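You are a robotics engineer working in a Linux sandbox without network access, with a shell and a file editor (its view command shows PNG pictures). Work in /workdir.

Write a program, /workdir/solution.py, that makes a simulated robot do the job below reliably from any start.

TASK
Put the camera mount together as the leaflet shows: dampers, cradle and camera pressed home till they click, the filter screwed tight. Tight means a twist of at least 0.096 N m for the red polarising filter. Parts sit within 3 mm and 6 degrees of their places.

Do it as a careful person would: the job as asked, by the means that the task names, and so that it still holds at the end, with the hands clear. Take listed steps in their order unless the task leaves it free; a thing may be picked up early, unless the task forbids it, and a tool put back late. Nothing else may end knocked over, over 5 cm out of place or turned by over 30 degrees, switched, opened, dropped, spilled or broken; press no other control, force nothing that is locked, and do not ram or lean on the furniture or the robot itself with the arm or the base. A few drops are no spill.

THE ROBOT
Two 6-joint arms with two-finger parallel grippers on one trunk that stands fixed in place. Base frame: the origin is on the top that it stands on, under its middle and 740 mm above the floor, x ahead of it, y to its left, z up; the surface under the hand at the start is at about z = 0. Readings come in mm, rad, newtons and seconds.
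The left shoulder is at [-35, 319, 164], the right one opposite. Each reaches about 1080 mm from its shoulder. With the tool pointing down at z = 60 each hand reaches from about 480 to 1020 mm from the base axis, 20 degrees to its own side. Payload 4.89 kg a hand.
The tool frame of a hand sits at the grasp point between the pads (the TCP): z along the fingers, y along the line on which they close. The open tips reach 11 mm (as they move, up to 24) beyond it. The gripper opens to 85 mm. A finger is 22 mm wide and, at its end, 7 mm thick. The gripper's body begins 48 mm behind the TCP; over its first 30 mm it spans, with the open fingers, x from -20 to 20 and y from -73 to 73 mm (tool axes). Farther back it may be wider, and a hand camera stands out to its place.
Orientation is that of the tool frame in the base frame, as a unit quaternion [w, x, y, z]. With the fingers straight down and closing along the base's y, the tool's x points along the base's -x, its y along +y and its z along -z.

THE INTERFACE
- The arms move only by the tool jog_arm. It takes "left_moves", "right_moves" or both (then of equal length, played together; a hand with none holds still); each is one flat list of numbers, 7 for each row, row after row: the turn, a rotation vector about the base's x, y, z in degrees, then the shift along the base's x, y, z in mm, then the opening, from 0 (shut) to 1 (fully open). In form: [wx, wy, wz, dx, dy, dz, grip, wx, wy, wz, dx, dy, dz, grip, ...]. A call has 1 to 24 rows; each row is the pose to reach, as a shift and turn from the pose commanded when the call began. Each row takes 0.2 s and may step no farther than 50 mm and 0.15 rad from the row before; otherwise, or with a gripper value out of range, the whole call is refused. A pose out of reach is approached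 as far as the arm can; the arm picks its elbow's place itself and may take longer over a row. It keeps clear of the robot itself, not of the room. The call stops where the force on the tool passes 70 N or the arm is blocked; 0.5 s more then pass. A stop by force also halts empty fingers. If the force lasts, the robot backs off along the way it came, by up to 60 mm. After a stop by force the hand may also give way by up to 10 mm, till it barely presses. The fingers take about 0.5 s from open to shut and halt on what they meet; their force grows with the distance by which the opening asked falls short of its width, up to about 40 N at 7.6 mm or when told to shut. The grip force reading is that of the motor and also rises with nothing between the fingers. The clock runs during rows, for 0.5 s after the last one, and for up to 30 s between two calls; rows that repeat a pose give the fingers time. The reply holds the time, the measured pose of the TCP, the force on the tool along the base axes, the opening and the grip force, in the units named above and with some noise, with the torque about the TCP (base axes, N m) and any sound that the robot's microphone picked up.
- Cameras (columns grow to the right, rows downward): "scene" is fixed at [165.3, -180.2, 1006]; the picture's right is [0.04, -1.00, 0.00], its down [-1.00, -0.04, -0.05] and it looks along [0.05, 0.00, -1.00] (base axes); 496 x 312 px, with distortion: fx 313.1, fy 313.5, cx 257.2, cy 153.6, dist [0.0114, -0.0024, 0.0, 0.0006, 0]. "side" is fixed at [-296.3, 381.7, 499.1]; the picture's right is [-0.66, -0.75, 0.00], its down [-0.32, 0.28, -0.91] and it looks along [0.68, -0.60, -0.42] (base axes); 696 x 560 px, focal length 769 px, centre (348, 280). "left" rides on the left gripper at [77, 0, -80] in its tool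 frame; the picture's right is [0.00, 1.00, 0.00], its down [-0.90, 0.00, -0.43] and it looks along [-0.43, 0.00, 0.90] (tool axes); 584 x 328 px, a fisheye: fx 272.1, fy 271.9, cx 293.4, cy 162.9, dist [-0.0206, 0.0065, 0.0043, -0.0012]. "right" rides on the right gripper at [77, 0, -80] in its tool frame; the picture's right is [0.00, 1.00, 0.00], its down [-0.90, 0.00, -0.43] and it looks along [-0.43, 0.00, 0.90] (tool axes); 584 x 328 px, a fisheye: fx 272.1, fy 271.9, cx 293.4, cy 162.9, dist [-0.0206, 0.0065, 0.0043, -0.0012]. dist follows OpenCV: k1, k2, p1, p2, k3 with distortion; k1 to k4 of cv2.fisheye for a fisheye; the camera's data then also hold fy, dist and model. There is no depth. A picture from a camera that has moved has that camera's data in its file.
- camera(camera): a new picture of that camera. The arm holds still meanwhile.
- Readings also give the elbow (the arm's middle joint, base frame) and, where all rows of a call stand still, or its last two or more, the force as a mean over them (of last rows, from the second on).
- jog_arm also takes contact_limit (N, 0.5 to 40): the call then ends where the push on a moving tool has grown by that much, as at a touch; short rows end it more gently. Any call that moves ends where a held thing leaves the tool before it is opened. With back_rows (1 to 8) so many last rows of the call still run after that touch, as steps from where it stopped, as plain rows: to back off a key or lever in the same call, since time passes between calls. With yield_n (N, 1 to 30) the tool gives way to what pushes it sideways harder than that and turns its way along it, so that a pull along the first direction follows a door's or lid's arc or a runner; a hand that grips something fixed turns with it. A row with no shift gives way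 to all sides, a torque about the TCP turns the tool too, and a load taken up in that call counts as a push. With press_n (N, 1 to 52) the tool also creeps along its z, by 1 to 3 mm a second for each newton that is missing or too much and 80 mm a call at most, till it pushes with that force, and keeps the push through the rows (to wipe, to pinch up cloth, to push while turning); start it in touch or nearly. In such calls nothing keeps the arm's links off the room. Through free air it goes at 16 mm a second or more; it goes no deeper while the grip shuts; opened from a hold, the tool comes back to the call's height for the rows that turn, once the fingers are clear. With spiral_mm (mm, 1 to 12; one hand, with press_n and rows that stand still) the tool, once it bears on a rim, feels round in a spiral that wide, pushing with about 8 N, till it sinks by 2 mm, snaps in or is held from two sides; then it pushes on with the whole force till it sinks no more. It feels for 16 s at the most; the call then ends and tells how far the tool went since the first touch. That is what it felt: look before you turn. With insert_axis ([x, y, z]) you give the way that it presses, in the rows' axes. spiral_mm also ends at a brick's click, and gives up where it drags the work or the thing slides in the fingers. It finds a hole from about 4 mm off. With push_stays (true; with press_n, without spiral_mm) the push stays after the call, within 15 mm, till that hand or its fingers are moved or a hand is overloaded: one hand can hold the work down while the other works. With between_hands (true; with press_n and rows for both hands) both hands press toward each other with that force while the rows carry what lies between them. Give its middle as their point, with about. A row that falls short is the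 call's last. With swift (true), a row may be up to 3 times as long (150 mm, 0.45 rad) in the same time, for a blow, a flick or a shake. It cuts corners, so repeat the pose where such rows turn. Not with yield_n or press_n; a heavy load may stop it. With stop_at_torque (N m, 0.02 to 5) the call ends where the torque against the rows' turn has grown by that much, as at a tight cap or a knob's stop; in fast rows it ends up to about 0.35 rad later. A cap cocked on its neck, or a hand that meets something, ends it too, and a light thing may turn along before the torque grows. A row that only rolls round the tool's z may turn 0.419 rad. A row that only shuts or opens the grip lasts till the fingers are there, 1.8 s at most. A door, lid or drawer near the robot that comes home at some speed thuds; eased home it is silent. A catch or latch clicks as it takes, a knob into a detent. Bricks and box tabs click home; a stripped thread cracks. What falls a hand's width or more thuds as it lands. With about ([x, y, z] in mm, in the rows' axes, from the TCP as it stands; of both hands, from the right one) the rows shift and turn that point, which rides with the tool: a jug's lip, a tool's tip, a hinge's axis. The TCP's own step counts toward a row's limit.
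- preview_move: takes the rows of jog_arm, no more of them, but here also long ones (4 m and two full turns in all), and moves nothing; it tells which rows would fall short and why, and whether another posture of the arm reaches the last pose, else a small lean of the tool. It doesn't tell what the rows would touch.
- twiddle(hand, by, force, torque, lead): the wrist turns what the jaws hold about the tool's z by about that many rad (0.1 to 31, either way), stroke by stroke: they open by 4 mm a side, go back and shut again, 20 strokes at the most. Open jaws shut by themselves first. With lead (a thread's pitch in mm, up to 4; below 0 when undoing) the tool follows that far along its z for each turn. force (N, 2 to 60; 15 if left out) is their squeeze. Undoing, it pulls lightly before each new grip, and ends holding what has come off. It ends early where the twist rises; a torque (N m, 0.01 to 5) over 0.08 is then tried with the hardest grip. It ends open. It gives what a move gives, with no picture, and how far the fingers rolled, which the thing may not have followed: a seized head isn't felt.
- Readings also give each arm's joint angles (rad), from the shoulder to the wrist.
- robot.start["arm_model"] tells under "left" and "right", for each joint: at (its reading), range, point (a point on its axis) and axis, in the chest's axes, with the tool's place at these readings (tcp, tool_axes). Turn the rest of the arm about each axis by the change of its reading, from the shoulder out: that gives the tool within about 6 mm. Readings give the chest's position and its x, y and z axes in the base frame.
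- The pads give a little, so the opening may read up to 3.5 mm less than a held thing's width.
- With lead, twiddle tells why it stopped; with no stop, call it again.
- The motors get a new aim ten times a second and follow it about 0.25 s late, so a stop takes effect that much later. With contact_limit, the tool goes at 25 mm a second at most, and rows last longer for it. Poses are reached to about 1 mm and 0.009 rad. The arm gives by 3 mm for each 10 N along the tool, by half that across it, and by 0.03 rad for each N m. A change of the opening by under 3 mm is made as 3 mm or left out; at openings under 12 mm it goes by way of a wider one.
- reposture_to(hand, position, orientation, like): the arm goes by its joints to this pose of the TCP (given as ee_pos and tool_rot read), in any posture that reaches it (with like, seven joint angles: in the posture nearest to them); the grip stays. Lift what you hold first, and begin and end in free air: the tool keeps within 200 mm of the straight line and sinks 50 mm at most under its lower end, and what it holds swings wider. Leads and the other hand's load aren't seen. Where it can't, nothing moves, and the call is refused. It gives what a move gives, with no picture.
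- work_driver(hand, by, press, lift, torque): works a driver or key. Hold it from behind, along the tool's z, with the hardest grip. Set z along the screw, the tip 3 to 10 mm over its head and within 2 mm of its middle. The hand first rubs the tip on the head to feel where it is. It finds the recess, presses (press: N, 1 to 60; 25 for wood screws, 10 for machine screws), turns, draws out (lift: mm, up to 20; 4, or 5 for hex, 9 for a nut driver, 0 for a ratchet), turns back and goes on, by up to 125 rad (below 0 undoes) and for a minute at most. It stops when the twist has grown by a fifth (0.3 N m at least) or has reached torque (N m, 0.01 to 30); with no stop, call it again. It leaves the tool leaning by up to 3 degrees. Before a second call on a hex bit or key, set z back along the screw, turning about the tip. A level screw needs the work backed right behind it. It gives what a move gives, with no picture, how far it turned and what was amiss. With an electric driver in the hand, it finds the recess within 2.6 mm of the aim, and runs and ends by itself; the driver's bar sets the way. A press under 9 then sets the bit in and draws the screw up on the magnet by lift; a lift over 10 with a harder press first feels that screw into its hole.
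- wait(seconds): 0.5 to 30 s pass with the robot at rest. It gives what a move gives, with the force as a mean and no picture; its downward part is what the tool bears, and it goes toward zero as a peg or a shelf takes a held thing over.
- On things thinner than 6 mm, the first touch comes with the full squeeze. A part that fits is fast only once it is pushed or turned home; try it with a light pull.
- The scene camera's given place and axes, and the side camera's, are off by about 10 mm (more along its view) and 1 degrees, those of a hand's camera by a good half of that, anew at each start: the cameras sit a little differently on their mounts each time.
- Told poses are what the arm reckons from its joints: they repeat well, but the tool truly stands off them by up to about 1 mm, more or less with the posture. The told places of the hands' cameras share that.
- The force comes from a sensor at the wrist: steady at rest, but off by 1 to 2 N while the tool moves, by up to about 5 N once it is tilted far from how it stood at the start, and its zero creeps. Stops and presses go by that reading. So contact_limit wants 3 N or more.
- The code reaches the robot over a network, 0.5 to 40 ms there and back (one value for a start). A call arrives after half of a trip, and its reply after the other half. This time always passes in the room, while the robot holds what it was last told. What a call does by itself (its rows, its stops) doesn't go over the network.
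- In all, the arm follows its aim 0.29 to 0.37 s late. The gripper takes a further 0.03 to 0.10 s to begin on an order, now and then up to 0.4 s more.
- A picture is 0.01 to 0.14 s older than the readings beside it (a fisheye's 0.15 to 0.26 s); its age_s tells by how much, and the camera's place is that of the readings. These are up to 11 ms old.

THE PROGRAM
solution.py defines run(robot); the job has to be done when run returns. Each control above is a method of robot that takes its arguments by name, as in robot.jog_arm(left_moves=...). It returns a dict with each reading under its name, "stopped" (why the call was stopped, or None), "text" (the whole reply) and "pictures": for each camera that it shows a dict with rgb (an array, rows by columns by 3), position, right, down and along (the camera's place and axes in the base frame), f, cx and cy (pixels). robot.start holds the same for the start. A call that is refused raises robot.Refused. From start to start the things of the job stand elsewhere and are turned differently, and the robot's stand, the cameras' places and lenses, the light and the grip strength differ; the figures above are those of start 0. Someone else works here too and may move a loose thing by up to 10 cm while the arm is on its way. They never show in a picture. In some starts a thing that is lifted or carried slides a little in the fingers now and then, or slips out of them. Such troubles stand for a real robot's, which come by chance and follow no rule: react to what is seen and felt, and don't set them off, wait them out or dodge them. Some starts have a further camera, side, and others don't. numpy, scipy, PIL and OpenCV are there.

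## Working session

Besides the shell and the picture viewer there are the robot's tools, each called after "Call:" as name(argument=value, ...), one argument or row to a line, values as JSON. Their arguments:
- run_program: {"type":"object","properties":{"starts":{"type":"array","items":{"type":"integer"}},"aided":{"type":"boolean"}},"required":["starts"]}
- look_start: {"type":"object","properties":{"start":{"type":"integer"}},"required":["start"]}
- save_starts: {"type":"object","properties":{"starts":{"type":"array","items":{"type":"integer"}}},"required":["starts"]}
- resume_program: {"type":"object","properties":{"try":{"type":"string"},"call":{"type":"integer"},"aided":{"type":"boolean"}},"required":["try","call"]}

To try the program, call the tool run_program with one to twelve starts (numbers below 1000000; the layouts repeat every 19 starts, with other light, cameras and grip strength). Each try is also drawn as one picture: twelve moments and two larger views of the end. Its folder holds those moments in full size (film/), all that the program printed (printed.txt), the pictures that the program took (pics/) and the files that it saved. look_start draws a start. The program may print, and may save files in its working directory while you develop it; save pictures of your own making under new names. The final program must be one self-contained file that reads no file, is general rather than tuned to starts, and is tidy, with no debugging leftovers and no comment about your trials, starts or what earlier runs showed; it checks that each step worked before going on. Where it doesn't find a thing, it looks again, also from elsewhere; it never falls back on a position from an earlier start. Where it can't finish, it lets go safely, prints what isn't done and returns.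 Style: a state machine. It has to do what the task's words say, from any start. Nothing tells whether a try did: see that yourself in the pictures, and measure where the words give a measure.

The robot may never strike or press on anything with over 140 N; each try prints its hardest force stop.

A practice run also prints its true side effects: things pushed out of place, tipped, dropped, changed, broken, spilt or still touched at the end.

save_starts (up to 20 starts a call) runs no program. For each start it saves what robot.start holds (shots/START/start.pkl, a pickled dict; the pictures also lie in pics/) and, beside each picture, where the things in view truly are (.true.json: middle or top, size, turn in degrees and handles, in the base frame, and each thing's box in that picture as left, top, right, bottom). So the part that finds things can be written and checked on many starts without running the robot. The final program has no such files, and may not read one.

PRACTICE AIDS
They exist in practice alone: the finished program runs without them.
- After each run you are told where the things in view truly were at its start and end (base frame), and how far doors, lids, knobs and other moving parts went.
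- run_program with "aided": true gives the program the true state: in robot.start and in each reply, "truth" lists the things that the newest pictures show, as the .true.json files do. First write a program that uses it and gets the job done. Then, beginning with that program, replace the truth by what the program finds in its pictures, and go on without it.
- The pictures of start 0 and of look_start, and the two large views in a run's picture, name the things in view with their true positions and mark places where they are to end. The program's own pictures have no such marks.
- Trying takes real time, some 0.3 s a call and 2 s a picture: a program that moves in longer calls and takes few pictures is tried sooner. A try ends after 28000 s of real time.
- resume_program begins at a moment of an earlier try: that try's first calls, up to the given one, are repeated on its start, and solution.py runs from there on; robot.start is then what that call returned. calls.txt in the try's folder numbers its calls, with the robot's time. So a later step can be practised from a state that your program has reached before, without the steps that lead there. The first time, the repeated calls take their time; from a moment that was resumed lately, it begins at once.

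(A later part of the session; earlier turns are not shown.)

View /workdir/v/a.png

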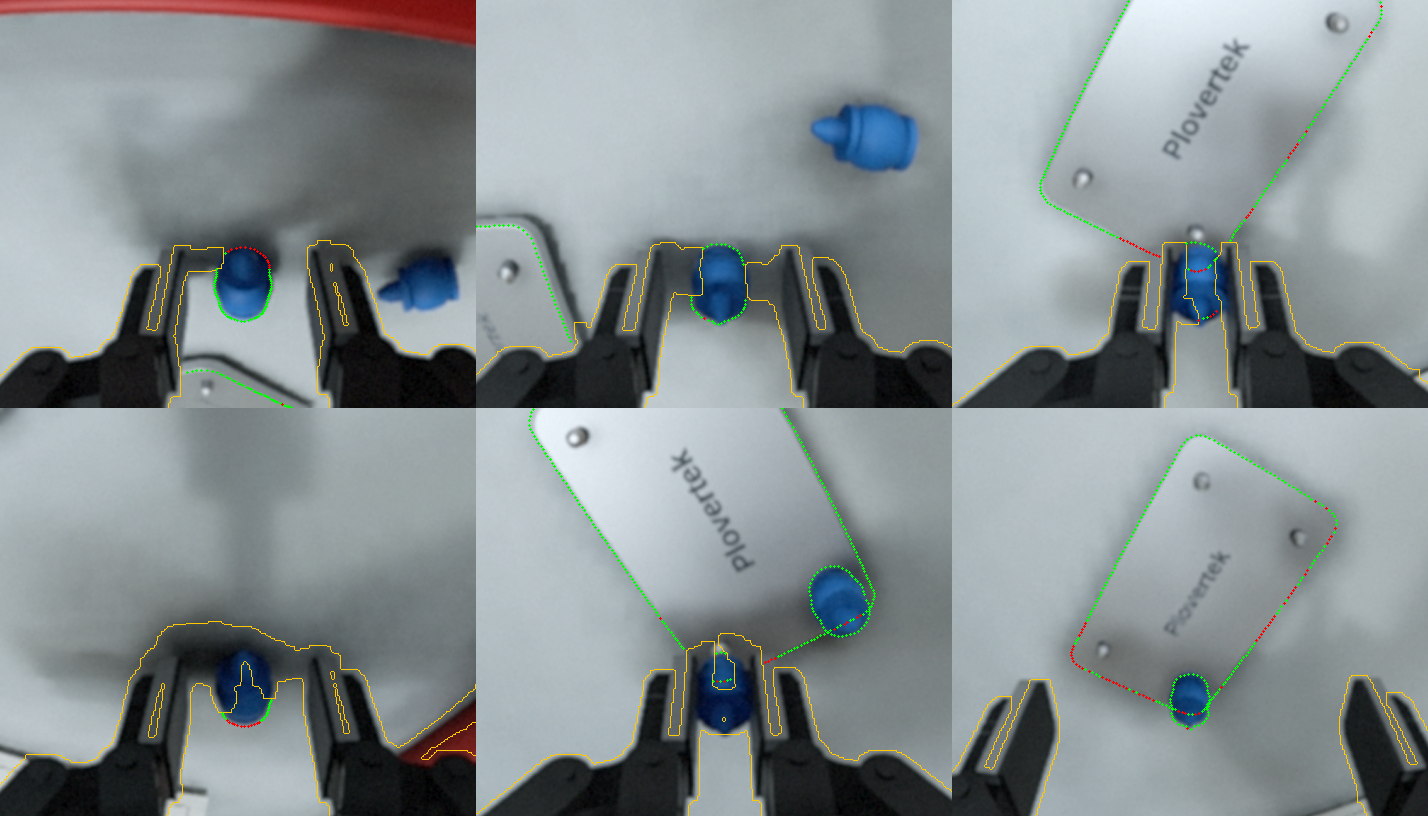

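```bash
cd /workdir && wc -l src/* && cat src/10_head.py src/20_parts.py src/30_view.py
```

```text
   65 src/10_head.py
   83 src/20_parts.py
   72 src/30_view.py
   74 src/35_calib.py
   94 src/40_fit.py
   94 src/45_find.py
  113 src/50_kin.py
  158 src/60_arm.py
  479 src/70_job.py
 1232 total
"""Puts the camera mount together: four dampers on the plate, then cradle, camera and filter.

The left arm does the work and sees with its hand camera; the right arm stands aside and only
fetches what the left one cannot reach.  Lengths are in mm, headings and tilts in degrees.
"""
import itertools
from collections import namedtuple

import cv2
import numpy as np
from scipy.ndimage import gaussian_filter1d
from scipy.optimize import least_squares
from scipy.spatial.transform import Rotation

norm = np.linalg.norm
UP = np.array([0., 0., 1.])


# ---------------------------------------------------------------- poses

def turn(axis, degrees):
    return Rotation.from_euler(axis, degrees, degrees=True).as_matrix()


def heading(degrees):
    return np.array([np.cos(np.radians(degrees)), np.sin(np.radians(degrees)), 0.])


def bearing(vector):
    return np.degrees(np.arctan2(vector[1], vector[0]))


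def apart(a, b):
    """Distance of two points as seen from above."""
    return float(np.hypot(a[0] - b[0], a[1] - b[1]))


class Pose:
    """A frame: its origin p and its axes, the columns of R."""

    def __init__(self, p, R=np.eye(3)):
        self.p, self.R = np.array(p, float), R

    def __matmul__(self, other):
        return Pose(self.p + self.R @ other.p, self.R @ other.R)

    def __add__(self, shift):
        return Pose(self.p + shift, self.R)

    def __call__(self, points):
        return np.asarray(points, float) @ self.R.T + self.p

    def inverse(self):
        return Pose(-self.R.T @ self.p, self.R.T)

    @property
    def yaw(self):
        return bearing(self.R[:, 0])


def hand_axes(side, tilt=0.):
    """Fingers down, the camera on that side, and the wrist leaning toward the camera by tilt."""
    return turn('z', side) @ turn('y', tilt) @ np.diag([1., -1., -1.])


# ---------------------------------------------------------------- the parts, each from the middle of its underside

def rings(profile, x=0., y=0.):
    """Points on a round body; the profile lists (radius, height)."""
    a = (np.arange(32) + .5) * np.pi / 16
    return np.vstack([np.c_[x + r * np.cos(a), y + r * np.sin(a), z + 0 * a] for r, z in profile])


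def block(length, width, corner, heights, x=0., y=0.):
    """Points on a block with rounded upright edges."""
    ring = rings([(corner, z) for z in heights])
    ring[:, :2] += np.sign(ring[:, :2]) * [length / 2 - corner, width / 2 - corner] + [x, y]
    return ring


# An outline is a union of convex pieces.  In its channel it is higher than its surroundings (sign 1),
# lower (-1) or either (0).
Outline = namedtuple('Outline', 'channel pieces sign', defaults=[1])
PINS = [(41., 21.), (41., -21.), (-41., -21.), (-41., 21.)]
PLATE_TOP = 9.
OUTLINES = {
    'plate': [Outline('light', [block(112, 66, 7, [PLATE_TOP])], 0)],
    'damper': [Outline('blue', [rings([(7.5, 0), (7.5, 2)]), rings([(7.5, 16), (7.5, 18)]),
                                rings([(6.8, 3), (8, 6), (8.4, 9), (8, 12), (6.8, 15)]),
                                rings([(3.4, 18), (3.4, 21), (1, 26)])])],
    'cradle': [Outline('orange', [block(100, 58, 6, [0, 3])]
                       + [block(48, 3, .3, [3, 14], y=y) for y in (-22, 22)]
                       + [block(3, 24, .3, [3, 14], x=x) for x in (-31, 31)]),
               Outline('orange', [rings([(3.4, 1.5)], x, y) for x, y in PINS], -1)],
    'camera': [Outline('dark', [rings([(16, 30), (16, 40)]), rings([(13.5, 40), (13.5, 46)])]),
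               Outline('dark', [rings([(2.5, 30)], s * 23, s * 12) for s in (-1, 1)]),
               Outline('light', [block(58, 40, 3, [0, 30])], 0)],
    'filter': [Outline('red', [rings([(17.3, 0), (17.3, 11)])]),
               Outline('red', [rings([(13, 11)])], -1)],
}

# How a part is handled: its size; the width the fingers close on, how far they open for it and the height
# of their tips on it; the headings at which it looks alike; the height of its seat, how far above that it
# first touches, the push that sends it home, and how far the hand steps back to see the seat past it.
Kind = namedtuple('Kind', 'size width opening tips alike seat lead push step_back')
ROUND = range(0, 360, 15)
KINDS = {
    'plate': Kind((112, 66, 16), 66, 85, 1.5, (0, 180), 0, 0, 0, 0),
    'damper': Kind((17, 17, 26), 17, 36, 4.5, ROUND, PLATE_TOP, 7, 25, 0),
    'cradle': Kind((100, 58, 14), 47, 68, 5.5, (0, 180), 27, 8, 34, 45),
    'camera': Kind((58, 40, 46), 40, 64, 15, (0, 180), 30, 11, 32, 20),
    'filter': Kind((35, 35, 11), 34, 55, 2.5, ROUND, 72.5, 3.5, 10, 35),
}
STEPS = [('damper', pin) for pin in PINS] + [(kind, (0., 0.)) for kind in ('cradle', 'camera', 'filter')]
LYING = Pose([-9, 0, 8.4], turn('y', 90))


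class Part:
    """A part, where it is, and the parts mounted on it (with their poses in its frame)."""

    def __init__(self, kind, pose, riders=()):
        self.kind, self.pose, self.riders = kind, pose, list(riders)

    @property
    def lying(self):
        return self.pose.R[2, 2] < .7

    @property
    def middle(self):
        return self.pose([0, 0, KINDS[self.kind].size[2] * .4])

    def members(self):
        return [Part(self.kind, self.pose)] + [Part(r.kind, self.pose @ r.pose) for r in self.riders]

    def outlines(self):
        """Its outlines and its riders', but for those that the cradle covers."""
        members = [Part(self.kind, Pose([0, 0, 0]))] + self.riders
        if any(m.kind == 'cradle' for m in self.riders):
            members = [m for m in members if m.kind not in ('plate', 'damper')]
        return [o._replace(pieces=[m.pose(piece) for piece in o.pieces]) for m in members for o in OUTLINES[m.kind]]

    def points(self):
        """A lattice that fills the part."""
        length, width, height = KINDS[self.kind].size
        spans = (-length / 2, length / 2), (-width / 2, width / 2), (0, height)
        return self.pose(list(itertools.product(*(np.linspace(a, b, int((b - a) / 18) + 2) for a, b in spans))))


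# ---------------------------------------------------------------- pictures

class View:
    """A hand camera's picture, with the camera's place corrected by its error on the mount."""

    def __init__(self, picture, error=np.zeros(6)):
        self.rgb = picture['rgb']
        u, _, vt = np.linalg.svd(np.c_[picture['right'], picture['down'], picture['along']])
        self.told = Pose(picture['position'], u @ vt)
        self.dist = picture['dist']
        self.focal = np.array([picture['f'], picture['fy']])
        self.centre = np.array([picture['cx'], picture['cy']])
        self.correct(error)
        self.split_colours()

    def correct(self, error):
        self.pose = self.told @ Pose(error[:3], Rotation.from_rotvec(error[3:]).as_matrix())

    def split_colours(self):
        """Channels in which the parts stand out, scaled so that the grey table is white."""
        height, width = self.rgb.shape[:2]
        middle = self.rgb[:height * 3 // 5, width // 4:-width // 4].reshape(-1, 3).astype(np.float32)
        grey = middle[(np.ptp(middle, axis=1) < .3 * middle.max(1)) & (middle.max(1) > 50)]
        table = np.median(grey if len(grey) else middle + 1, axis=0)
        r, g, b = cv2.split(cv2.GaussianBlur(self.rgb / table, (0, 0), .6))
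        light = (r + g + b) / 3
        warm = (r - b) / (r + b + .2)
        yellow = (g - b) / np.maximum(r - b, .05)
        self.mask = {'blue': (b - r) / (b + r + .3) > .3,
                     'orange': (warm > .3) & (yellow > .13) & (yellow < .65),
                     'red': (warm > .3) & (yellow <= .13),
                     'dark': np.maximum(np.maximum(r, g), b) < .4}
        self.channel = {'blue': b - r, 'orange': r - b, 'red': r - g, 'dark': -np.maximum(r, g),
                        'light': 4 * np.log(light + .1)}
        _, patches = cv2.connectedComponents(np.uint8(np.maximum(np.maximum(r, g), b) < .3))
        fingers = np.isin(patches, np.setdiff1d(patches[-1], 0))
        fingers[:height // 2] = False
        self.fingers = cv2.dilate(np.uint8(fingers), np.ones((7, 7), np.uint8))

    def bend(self, angle):
        return angle * np.polyval([*self.dist[::-1], 1.], angle * angle)

    def pixels(self, points):
        v = (np.asarray(points, float) - self.pose.p) @ self.pose.R
        r = np.hypot(v[..., 0], v[..., 1]) + 1e-9
        angle = np.minimum(np.arctan2(r, v[..., 2]), 1.5)
        return v[..., :2] * (self.bend(angle) / r)[..., None] * self.focal + self.centre

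    def rays(self, pixels):
        d = (pixels - self.centre) / self.focal
        r = norm(d, axis=-1) + 1e-9
        angle = r
        for _ in range(5):
            angle = angle + r - self.bend(angle)
        return np.concatenate([d * (np.sin(angle) / r)[..., None], np.cos(angle)[..., None]], -1) @ self.pose.R.T

    def cast(self, points, height):
        """Where the rays through these points meet the level plane at that height."""
        v = points - self.pose.p
        return self.pose.p + v * ((height - self.pose.p[2]) / v[..., 2:])

    def sample(self, image, points):
        """The image's values where a 2-d array of points appears; NaN outside the picture."""
        uv = self.pixels(points).astype(np.float32)
        values = cv2.remap(image.astype(np.float32), uv[..., 0], uv[..., 1], cv2.INTER_LINEAR, borderValue=np.nan)
        return np.where(norm(uv - self.centre, axis=-1) < 285, values, np.nan)

    def shows(self, point):
        """Whether the point and what lies close around it are in the picture and clear of the fingers."""
        return bool(np.all(self.sample(self.fingers, (point + rings([(15, 0)]))[None]) == 0))
```

```bash
cd /workdir && cat src/35_calib.py src/40_fit.py src/45_find.py
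```

```text
def match_features(views):
    """Points that two views both show: (view, view, pixels in one, pixels in the other)."""
    sift, features = cv2.SIFT_create(contrastThreshold=.02, enable_precise_upscale=True), []
    for view in views:
        usable = cv2.circle(np.zeros_like(view.fingers), tuple(view.centre.astype(int).tolist()), 265, 1, -1)
        usable[cv2.dilate(view.fingers, np.ones((11, 11), np.uint8)) > 0] = 0
        points, descriptors = sift.detectAndCompute(cv2.cvtColor(view.rgb, cv2.COLOR_RGB2GRAY), usable)
        small = [k for k, point in enumerate(points) if point.size < 9]
        if len(small) > 2:
            features.append((view, np.array([points[k].pt for k in small]), descriptors[small]))
    matches = []
    for (a, at_a, look_a), (b, at_b, look_b) in itertools.combinations(features, 2):
        pairs = [m for m, n in cv2.BFMatcher().knnMatch(look_a, look_b, k=2) if m.distance < .75 * n.distance]
        matches.append((a, b, at_a[[m.queryIdx for m in pairs]], at_b[[m.trainIdx for m in pairs]]))
    return matches


def triangulate(matches):
    """For each match: by how many pixels its rays miss each other, where they meet, and whether that is sound."""
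    results = []
    for a, b, at_a, at_b in matches:
        ray_a, ray_b, base = a.rays(at_a), b.rays(at_b), b.pose.p - a.pose.p
        across = np.cross(ray_a, ray_b)
        sine = norm(across, axis=1) + 1e-9
        far_a, far_b = ((np.cross(base, ray) * across).sum(1) / sine ** 2 for ray in (ray_b, ray_a))
        results.append((a.focal[0] * (across @ base) / sine / np.hypot(far_a, far_b), a.pose.p + ray_a * far_a[:, None],
                        (sine > .08) & (np.minimum(far_a, far_b) > 60) & (np.maximum(far_a, far_b) < 900)))
    return [np.concatenate(column) for column in zip(*results)]


def calibrate(views):
    """Finds the camera's error on its mount.  Returns it with the points in space that bear it out."""
    matches = match_features(views)

    def rays_with(error):
        for view in views:
            view.correct(error)
        return triangulate(matches)

    error = np.zeros(6)
    for gate, softness in ((15, 3), (4, 1), (2, .5)):
        miss, _, sound = rays_with(error)
        used = sound & (abs(miss) < gate)
        error = least_squares(lambda e: np.r_[rays_with(e)[0][used], e[:3] / 20, e[3:] / .04], error,
                              loss='soft_l1', f_scale=softness, x_scale=[1, 1, 1, .003, .003, .003]).x
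    miss, points, sound = rays_with(error)
    return error, points[sound & (abs(miss) < 1)]


class Leaflet:
    """The leaning board behind the parts, fitted to the points seen on it."""
    HEIGHT = 280

    def __init__(self, points):
        points = points[(points[:, 2] > 15) & (points[:, 2] < self.HEIGHT)]
        self.points = points[:0]
        for a, b, c in np.random.default_rng(0).choice(points, (1500, 3)) if len(points) else ():
            normal = np.cross(b - a, c - a)
            if abs(normal[0]) > .6 * norm(normal):
                near = abs((points - a) @ normal) < 3 * norm(normal)
                if near.sum() > len(self.points):
                    self.points = points[near]
        self.found = len(self.points) >= 25
        if self.found:
            self.middle = self.points.mean(0)
            normal = np.linalg.svd(self.points - self.middle)[2][2]
            self.normal = -normal * np.sign(normal[0])
            self.right_end = np.percentile(self.points[:, 1], 2) - 60

    def distance(self, points):
        return np.maximum((points - self.middle) @ self.normal,
                          np.maximum(points[..., 2] - self.HEIGHT, self.right_end - points[..., 1]))


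# ---------------------------------------------------------------- fitting a part's outline to pictures

def silhouette(view, pieces, pose, height, spacing):
    """Points of the part (in its own frame) that form its outline in a view, and their outward directions."""
    hulls, points, normals, owners = [], [], [], []
    for k, piece in enumerate(pieces):
        flat = view.cast(pose(piece), height)[:, :2]
        order = cv2.convexHull(flat.astype(np.float32), returnPoints=False)[:, 0]
        order = np.r_[order, order[0]]
        sides = np.diff(flat[order], axis=0)
        lengths = norm(sides, axis=1) + 1e-9
        outward = sides[:, ::-1] * [1, -1] / lengths[:, None]
        hulls.append((flat[order[:-1]], outward))
        ends = np.r_[0, np.cumsum(lengths)]
        along = np.linspace(0, ends[-1], max(6, int(ends[-1] / spacing)), endpoint=False)
        points.append(np.stack([np.interp(along, ends, piece[order, i]) for i in range(3)], 1))
        normals.append(outward[np.searchsorted(ends, along, 'right') - 1])
        owners.append(np.full(len(along), k))
    points, normals, owners = np.vstack(points), np.vstack(normals), np.concatenate(owners)
    flat = view.cast(pose(points), height)[:, :2]
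    shown = np.ones(len(points), bool)
    for k, (corners, outward) in enumerate(hulls):
        shown &= (owners == k) | ((flat @ outward.T - (corners * outward).sum(1)).max(1) > 0)
    return points[shown], np.c_[normals, np.zeros(len(normals))][shown]


Edges = namedtuple('Edges', 'view height pixel points normals found weight')


def find_edges(view, outline, pose, reach):
    """Seeks the outline's edge in the picture, up to reach mm (and 2 pixels at least) to either side."""
    middle = pose(np.vstack(outline.pieces).mean(0))
    pixel = norm(middle - view.pose.p) / view.focal[0]
    points, normals = silhouette(view, outline.pieces, pose, middle[2], 2.5 * pixel)
    flat = view.cast(pose(points), middle[2])
    count = int(2 * max(2, reach / pixel)) + 2
    offsets = np.arange(-count, count + 1) * pixel / 2
    across = flat[:, None] + normals[:, None] * offsets[:, None]
    profile = view.sample(view.channel[outline.channel], across)
    slope = -2 * gaussian_filter1d(np.nan_to_num(profile), 1.2, order=1, mode='nearest')
    slope = slope * outline.sign if outline.sign else np.maximum(slope, -.8 * slope)
    best = 1 + np.argmax((slope * (1 - .5 * (offsets / offsets[-1]) ** 2))[:, 1:-1], axis=1)
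    before, peak, after = (slope[np.arange(len(best)), best + k] for k in (-1, 0, 1))
    shift = np.clip((before - after) / np.minimum(2 * (before - 2 * peak + after), -1e-6), -.5, .5)
    found = flat + normals * (offsets[best] + shift * pixel / 2)[:, None]
    weight = np.clip(peak / .06 - .4, 0, 1)
    weight[np.isnan(profile).any(1)] = np.nan
    if outline.channel != 'dark':
        weight[view.sample(view.fingers, found[:, None])[:, 0] > 0] = np.nan
    seen = ~np.isnan(weight)
    return Edges(view, middle[2], pixel, points[seen], normals[seen], found[seen], weight[seen]), len(points)


def misfit(edges, pose):
    """How far, in pixels, each edge that was found lies from the outline of the part in that pose."""
    return np.concatenate([((e.found - e.view.cast(pose(e.points), e.height)) * e.normals).sum(1) / e.pixel
                           for e in edges])


Fit = namedtuple('Fit', 'pose score shown evidence')
ON_TABLE = (20, 20, 0, 0, 0, .5)


def fit(views, outlines, start, slack=ON_TABLE, axes=np.eye(3), reaches=(4, 2, 1, 1)):
    """Moves the part from start until its outlines lie on the pictures' edges.

    slack tells how far it may well be off: in mm along the axes, then in rad about them.  The score is
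    the share of the visible outline that is borne out, shown is the share of it that is visible, and
    evidence weighs fits against each other.
    """
    free = np.diag(np.array(slack, float))[np.array(slack) > 0]

    def moved(amounts):
        step = amounts @ free
        return Pose(start.p + axes @ step[:3], Rotation.from_rotvec(axes @ step[3:]).as_matrix() @ start.R)

    amounts = np.zeros(len(free))
    for reach in reaches:
        edges, counts = zip(*(find_edges(v, o, moved(amounts), reach) for v in views for o in outlines))
        weight = np.concatenate([e.weight for e in edges])
        if weight.sum() < 8:
            return Fit(start, 0., 0., -np.inf)
        miss = misfit(edges, moved(amounts))
        slopes = np.stack([(miss - misfit(edges, moved(amounts + d))) / 1e-3 for d in np.eye(len(free)) * 1e-3], 1)
        step = np.zeros(len(free))
        for scale in (reach * 2, reach, reach * .6, reach * .6):
            trust = weight / (1 + ((miss - slopes @ step) / scale) ** 2) ** 2
            weighted = slopes.T * trust
            step = np.linalg.solve(weighted @ slopes + np.eye(len(free)), weighted @ miss - amounts)
        amounts = amounts + step
    support = weight * np.exp(-(misfit(edges, moved(amounts)) / 1.2) ** 2)
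    return Fit(moved(amounts), support.mean(), len(weight) / sum(counts), (support - .3).sum())


# ---------------------------------------------------------------- searching the table

CELL = 1.5
WORK_AREA = (-30., 600., -580., 210.)

# What gives a part away from above: the map it shows in, at which height, its marks there, and the
# headings to try.  A find has to reach the score when its outline is fitted.
Clue = namedtuple('Clue', 'map height marks headings score')
CLUES = {
    'plate': Clue('detail', PLATE_TOP, [block(42, 6, 1, [0])] + [rings([(3.5, 0)], *pin) for pin in PINS]
                  + [block(90, 1, .1, [0], y=y) for y in (-35.5, 35.5)]
                  + [block(1, 50, .1, [0], x=x) for x in (-58.5, 58.5)], range(0, 180, 4), .5),
    'damper': Clue('blue', 10, [rings([(9, 0)])], [0], .5),
    'cradle': Clue('orange', 3, [block(100, 58, 6, [0])], range(0, 180, 6), .5),
    'camera': Clue('dark', 38, [rings([(16, 0)])], [0], .45),
    'filter': Clue('red', 8, [rings([(2.5, 0)], *15 * heading(a)[:2]) for a in range(0, 360, 10)], [0], .5),
}


def top_view(views, leaflet, name, height):
    """One of the views' maps laid on the level plane at that height, averaged over the views."""
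    x, y = np.meshgrid(np.arange(*WORK_AREA[:2], CELL), np.arange(*WORK_AREA[2:], CELL))
    plane = np.dstack([x, y, height + 0 * x])
    total, count = np.zeros(x.shape, np.float32), np.zeros(x.shape, np.float32)
    for view in views:
        if name == 'detail':
            light = np.nan_to_num(view.sample(cv2.GaussianBlur(view.channel['light'], (0, 0), .6), plane))
            layer = np.minimum(cv2.morphologyEx(light, cv2.MORPH_BLACKHAT, np.ones((7, 7), np.uint8)), 1)
        else:
            layer = np.nan_to_num(view.sample(view.mask[name], plane))
        weight = (view.sample(view.fingers, plane) == 0) / norm(plane - view.pose.p, axis=2) ** 2 * 1e5
        total += layer * weight
        count += weight
    return np.where(leaflet.distance(plane) > 3, total / (count + 1e-3), 0), plane


def likely_places(views, leaflet, clue, base):
    """The places where a part's marks match best, the best first."""
    image, plane = top_view(views, leaflet, clue.map, clue.height + base)
    half = int((max(norm(mark, axis=1).max() for mark in clue.marks) + 5) / CELL)
    padded = cv2.copyMakeBorder(image, half, half, half, half, cv2.BORDER_CONSTANT)
    matches = []
    for yaw in clue.headings:
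        pattern = np.zeros((2 * half + 1,) * 2, np.float32)
        for mark in clue.marks:
            corners = ((mark @ turn('z', yaw).T)[:, :2] / CELL + half) * 16
            cv2.fillConvexPoly(pattern, cv2.convexHull(corners.astype(np.int32)), 1, shift=4)
        pattern -= pattern.mean()
        matches.append(cv2.matchTemplate(padded, pattern / np.sqrt((pattern ** 2).sum()), cv2.TM_CCORR))
    variance = cv2.blur(image ** 2, pattern.shape) - cv2.blur(image, pattern.shape) ** 2
    best, which = np.max(matches, 0) / np.sqrt((variance + .005) * pattern.size), np.argmax(matches, 0)
    peaks = np.argwhere((best == cv2.dilate(best, np.ones((15, 15), np.uint8))) & (best > .2))
    peaks = sorted(map(tuple, peaks), key=lambda at: -best[at])[:8]
    return [Pose([*plane[at][:2], base], turn('z', clue.headings[which[at]])) for at in peaks]


def bare(view, pose):
    """Whether the middle of a supposed plate is bare metal."""
    middle = pose(rings([(r, PLATE_TOP) for r in (8, 16, 24)]))[None]
    return np.nan_to_num(view.sample(view.mask['red'] | view.mask['orange'] | view.mask['dark'], middle)).mean() < .3


def search(views, leaflet, kind, base=0., plate=None):
    """All parts of that kind that the views show at that height, or on the plate; the clearest first."""
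    finds = []
    for place in likely_places(views, leaflet, CLUES[kind], base):
        if plate and np.all(abs(plate.inverse()(place.p)[:2]) < (57, 34)):
            place = place + PLATE_TOP * UP
        starts = [place]
        if kind == 'camera':
            starts = [place @ Pose([0, 0, 0], turn('z', yaw)) for yaw in range(0, 180, 15)]
        elif kind == 'damper':
            starts += [place @ Pose([0, 0, 0], turn('z', yaw)) @ LYING for yaw in range(0, 360, 45)]
        nearest = sorted(views, key=lambda v: norm(v.pose.p - place.p) + 1e3 * (not v.shows(place.p)))[:3]
        rough = sorted((fit(nearest, OUTLINES[kind], start, reaches=(5, 3)) for start in starts),
                       key=lambda f: -f.evidence)
        best = max((fit(nearest, OUTLINES[kind], f.pose) for f in rough[:3]), key=lambda f: f.evidence)
        if best.score > CLUES[kind].score and best.shown > .5 and (kind != 'plate' or bare(nearest[0], best.pose)):
            finds.append(best)
    finds.sort(key=lambda f: -f.score)
    return [f for k, f in enumerate(finds) if all(apart(f.pose.p, g.pose.p) > 10 for g in finds[:k])]


def find_tray(views, leaflet):
    """The extent (x from, x to, y from, y to) of the red scrap tray, or None."""
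    image, plane = top_view(views, leaflet, 'red', 15)
    count, patches, stats, _ = cv2.connectedComponentsWithStats(np.uint8(image > .4))
    for k in range(1, count):
        if stats[k, cv2.CC_STAT_AREA] * CELL ** 2 > 4000:
            x, y, _ = plane[patches == k].T
            return x.min(), x.max(), y.min(), y.max()
    return None
```

```bash
cd /workdir && cat src/50_kin.py src/60_arm.py
```

```text
# ---------------------------------------------------------------- the arms' geometry (the right one is the left one's mirror image)

SHOULDER = np.array([60., 420., 164.])
UPPER_ARM, FOREARM, WRIST_ASIDE, WRIST_LINK, HAND = 425., 392., 134., 100., 242.
JOINT_LOW = np.array([-2.9, -1.6, .2, -1.1, .3, -2.95])
JOINT_HIGH = np.array([2.9, 1.9, 2.8, 4.7, 2.85, 2.95])
MIRROR = {'left': np.array([1., 1., 1.]), 'right': np.array([1., -1., 1.])}
CAMERA_AT = np.array([77., 0., -80.])
CAMERA_ALONG = np.array([-.43, 0., .903])


def forward(hand, q):
    """The tool's pose at these joint angles, and balls (x, y, z, radius) that cover the arm."""
    out, aside = np.array([np.cos(q[0]), -np.sin(q[0]), 0]), np.array([-np.sin(q[0]), -np.cos(q[0]), 0])

    def leaning(angle):
        return np.sin(angle) * out + np.cos(angle) * UP

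    pitch = q[1] + q[2] - q[3]
    link = leaning(pitch + np.pi / 2)
    elbow = SHOULDER + UPPER_ARM * leaning(q[1])
    knuckle = elbow + FOREARM * leaning(q[1] + q[2])
    wrist = knuckle + WRIST_ASIDE * aside + WRIST_LINK * link
    z = aside * np.cos(q[4]) - leaning(pitch) * np.sin(q[4])
    x = np.cross(z, link) * np.sin(q[5]) - link * np.cos(q[5])
    chain = [(SHOULDER + WRIST_ASIDE * aside, elbow + WRIST_ASIDE * aside, 6, 62), (elbow, knuckle, 8, 50),
             (knuckle - 20 * aside, knuckle + WRIST_ASIDE * aside, 4, 48), (wrist - 125 * link, wrist + 10 * link, 4, 48)]
    balls = np.vstack([np.c_[np.linspace(a, b, n) * MIRROR[hand], np.full(n, radius)] for a, b, n, radius in chain])
    p, x, z = (v * MIRROR[hand] for v in (wrist + HAND * z, x, z))
    return Pose(p, np.c_[x, np.cross(z, x), z]), balls


def inverse(hand, pose, any_roll=False):
    """The joint angles for a tool pose, elbow up; None where it is out of reach."""
    p, x, z = (v * MIRROR[hand] for v in (pose.p, pose.R[:, 0], pose.R[:, 2]))
    wrist = p - HAND * z - SHOULDER
    if norm(wrist[:2]) < WRIST_ASIDE + 100:
        return None
    radius = np.sqrt(norm(wrist[:2]) ** 2 - WRIST_ASIDE ** 2)
    swing = -np.arctan2(wrist[1], wrist[0]) - np.arctan2(WRIST_ASIDE, radius)
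    out, aside = np.array([np.cos(swing), -np.sin(swing), 0]), np.array([-np.sin(swing), -np.cos(swing), 0])
    link = np.cross(aside, z) / norm(np.cross(aside, z))
    far, high = radius - WRIST_LINK * link @ out, wrist[2] - WRIST_LINK * link[2]
    cosine = (far ** 2 + high ** 2 - UPPER_ARM ** 2 - FOREARM ** 2) / (2 * UPPER_ARM * FOREARM)
    if abs(cosine) > 1:
        return None
    bend = np.arccos(cosine)
    lift = np.arctan2(far, high) - np.arctan2(FOREARM * np.sin(bend), UPPER_ARM + FOREARM * cosine)
    roll = np.arctan2(x @ np.cross(z, link), -x @ link)
    q = np.array([swing, lift, bend, lift + bend - np.arctan2(-link[2], link @ out), np.arccos(z @ aside), roll])
    return q if np.all(((JOINT_LOW <= q) & (q <= JOINT_HIGH))[:5 if any_roll else 6]) else None


def finger_reach(gap):
    """How far the fingertips stand beyond the TCP at that opening."""
    return np.sqrt(57.15 ** 2 - (gap / 2 - 6) ** 2) - 33.6


def hand_balls(gap):
    """Balls that cover the hand, in the tool's frame; the first four are the fingertips' corners."""
    tip, half = finger_reach(gap), gap / 2
    paired = [(-6, half + 3.5, tip - 5, 5), (6, half + 3.5, tip - 5, 5), (-5, half + 7, tip - 18, 8),
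              (5, half + 7, tip - 18, 8), (0, half + 10, tip - 36, 15), (0, 33 + .3 * gap, -45, 17),
              (0, 35 + .22 * gap, -68, 20), (0, 18, -75, 24)]
    single = [(0, 0, -115, 40), (0, 0, -150, 42), (0, 0, -195, 45), (0, 0, -250, 50),
              (79, 0, -88, 24), (50, 0, -110, 22)]
    return np.array([(x, side * y, z, r) for x, y, z, r in paired for side in (-1, 1)] + single)


def pinch(point, side, tilt, gap, beyond, across=0.):
    """The tool pose in which the fingertips reach beyond the point by that much."""
    axes = hand_axes(side, tilt)
    return Pose(point - axes @ [across, 0, finger_reach(gap) - beyond], axes)


def aimed(target, side, tilt, distance):
    """The tool pose in which the hand camera looks at the target from that distance."""
    axes = hand_axes(side, tilt)
    return Pose(target - axes @ (CAMERA_AT + distance * CAMERA_ALONG), axes)


# ---------------------------------------------------------------- what is in the way

def box(x0, x1, y0, y1, top, margin):
    """An obstacle on the table: its frame, half its size, and the margin round it."""
    return Pose([(x0 + x1) / 2, (y0 + y1) / 2, 0]), ((x1 - x0) / 2, (y1 - y0) / 2, top), margin


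ROBOT_STAND = [box(0, 0, 0, 0, 25, 62), box(-80, 80, -25, 25, 115, 10), box(0, 0, 0, 0, 2000, 40),
               box(-900, 170, -1200, -570, 2000, 15)]


class Room:
    """The table, the leaflet and a list of obstacles."""

    def __init__(self, leaflet, obstacles, parts=()):
        self.leaflet = leaflet
        obstacles = list(obstacles)
        for member in (m for part in parts for m in part.members()):
            half = np.array(KINDS[member.kind].size) / 2
            obstacles.append((member.pose @ Pose([0, 0, half[2]]), half, 3.))
        frames, self.halves, self.margins = (np.array(column) for column in zip(*obstacles))
        self.origins, self.axes = np.array([f.p for f in frames]), np.array([f.R for f in frames])

    def clearance(self, balls):
        """By how much the balls keep clear of everything but the table."""
        local = (balls[None, :, :3] - self.origins[:, None]) @ self.axes
        distance = (norm(np.maximum(abs(local) - self.halves[:, None], 0), axis=2) - self.margins[:, None]).min(0)
        if self.leaflet:
            distance = np.minimum(distance, self.leaflet.distance(balls[:, :3]) - 8)
        return (distance - balls[:, 3]).min()


# ---------------------------------------------------------------- moving an arm

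class Trouble(Exception):
    """A step did not go as it should."""


class Arm:
    def __init__(self, robot, hand):
        self.robot, self.hand, self.reading = robot, hand, robot.start
        self.opening = 85.
        self.camera_error = None
        self.load = None      # the part in the fingers, with its pose in the tool's frame

    def read(self, name):
        return self.reading[f'{self.hand}_{name}']

    @property
    def pose(self):
        return Pose(self.read('ee_pos'), Rotation.from_quat(np.roll(self.read('tool_rot'), -1)).as_matrix())

    @property
    def joints(self):
        return np.array(self.read('joint angles'))[[0, 1, 3, 4, 5, 6]]

    @property
    def side(self):
        return self.pose.yaw

    def look(self):
        picture = self.robot.camera(camera=self.hand)['pictures'][self.hand]
        return View(picture, np.zeros(6) if self.camera_error is None else self.camera_error)

    # -- planning

    def balls(self, q, gap, load=None):
        tool, arm = forward(self.hand, q)
        hand = hand_balls(gap)
        if load:
            points = np.vstack([member.points() for member in load.members()])
            hand = np.vstack([hand, np.c_[points, np.full(len(points), 4.)]])
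        return np.vstack([np.c_[tool(hand[:, :3]), hand[:, 3]], arm])

    def clearance(self, room, q, gap, load=None):
        """How clear of the room the arm is at these joint angles; negative where it is not."""
        if q is None:
            return -np.inf
        balls = self.balls(q, gap, load)
        return room.clearance(balls) if (balls[:, 2] - balls[:, 3]).min() > -4.5 else -np.inf

    def clearance_at(self, room, poses, gap, load=None, any_roll=False):
        least = np.inf
        for pose in poses:
            least = min(least, self.clearance(room, inverse(self.hand, pose, any_roll), gap, load))
            if least < 0:
                break
        return least

    def raised(self, pose, height):
        """Joint angles for the pose lifted to that height, drawn in toward the shoulder if need be."""
        inward = heading(bearing(SHOULDER * MIRROR[self.hand] - pose.p))
        rise = max(0, height - pose.p[2])
        options = (inverse(self.hand, pose + rise * (UP + share * inward)) for share in (0, .3, .6, 1))
        return next((q for q in options if q is not None), None)

    def route(self, room, goal):
        """Joint angles to pass through, as low as may be, on a clear way to the goal; None if there is none."""
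        start, end = self.joints, inverse(self.hand, goal)
        gap = KINDS[self.load.kind].width if self.load else self.opening
        if self.clearance(room, end, gap, self.load) < 0:
            return None
        least = min(0, max(self.clearance(room, start, gap, self.load), -8) - .5)
        ready = inverse(self.hand, READY[self.hand])
        for by_way, rise in itertools.product(([], [ready]), (0, 20, 45, 80, 130, 200)):
            height = max(self.pose.p[2], goal.p[2]) + rise
            stops = [start, self.raised(self.pose, height), *by_way, self.raised(goal, height), end]
            if stops[1] is None:
                stops[1] = start
            if all(q is not None for q in stops) and all(
                    self.clearance(room, q, gap, self.load) >= least for q in between(stops, .02)):
                return stops[1:]
        return None

    # -- moving

    def play(self, poses, **options):
        """One call that takes the tool through these poses."""
        now, rows = self.pose, []
        for pose in poses:
            rows += [*Rotation.from_matrix(pose.R @ now.R.T).as_rotvec(degrees=True), *(pose.p - now.p), self.opening / 85]
        self.reading = self.robot.jog_arm(**{f'{self.hand}_moves': [float(x) for x in rows]}, **options)
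        if self.load and self.read('finger_gap') < KINDS[self.load.kind].width - 8:
            kind, self.load = self.load.kind, None
            raise Trouble(f'the {kind} slipped out of the fingers')
        if self.reading['stopped'] and not options:
            raise Trouble(self.reading['stopped'])
        return bool(self.reading['stopped'])

    def follow(self, stops):
        """Goes through these joint angles."""
        poses = [forward(self.hand, q)[0] for q in between([self.joints, *stops], .004)]
        longest, rows = (20 if self.load else 40), [self.pose]
        for pose in poses:
            if norm(pose.p - rows[-1].p) > longest or angle_between(pose, rows[-1]) > .12 or pose is poses[-1]:
                rows.append(pose)
        for k in range(1, len(rows), 20):
            self.play(rows[k:k + 20])

    def line(self, goal, step=15., **options):
        """Goes straight to the goal and rests there.  Tells whether a touch ended the move."""
        start = self.pose
        spin = Rotation.from_matrix(goal.R @ start.R.T).as_rotvec()
        count = int(max(min(norm(goal.p - start.p) / step, 21), norm(spin) / .14)) + 1
        poses = [Pose(start.p + share * (goal.p - start.p), Rotation.from_rotvec(share * spin).as_matrix() @ start.R)
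                 for share in np.arange(1, count + 1) / count]
        return self.play((poses + [goal] * 2)[:24], **options)

    def settle(self, goal, tolerance=1.):
        for _ in range(4):
            self.line(goal)
            if norm(self.pose.p - goal.p) < tolerance:
                break
        if norm(self.pose.p - goal.p) > 3 or angle_between(self.pose, goal) > .05:
            raise Trouble('the arm fell short of its aim')

    def travel(self, room, goal):
        """Goes to the goal by a clear way.  Tells whether there was one."""
        stops = self.route(room, goal)
        if stops is not None:
            self.follow(stops)
            self.settle(goal)
        return stops is not None

    def grip(self, opening):
        self.opening = opening
        self.play([self.pose] * 4)

    def rise(self, by):
        """Goes up, and toward the shoulder where the reach ends."""
        q = self.raised(self.pose, self.pose.p[2] + by)
        self.line(self.pose + by * UP if q is None else forward(self.hand, q)[0])


def between(stops, step):
    """Joint angles along straight legs through the stops; the light wrist joints count for less."""
    for a, b in zip(stops, stops[1:]):
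        yield from np.linspace(a, b, int(norm((b - a) * [1, 1, 1, .5, .5, .2]) / step) + 2)[1:]


def angle_between(a, b):
    return np.arccos(np.clip((np.sum(a.R * b.R) - 1) / 2, -1, 1))


READY = {'left': Pose([300, -120, 300], hand_axes(180)), 'right': Pose([380, -300, 320], hand_axes(180))}
LEFT_ASIDE = Pose([380, 220, 340], hand_axes(180))
RIGHT_UPRIGHT = np.array([0, 0, .45, 0, np.pi / 2, 0])
RIGHT_PARKED = RIGHT_UPRIGHT + [np.pi / 2, 0, 0, 0, 0, 0]
```

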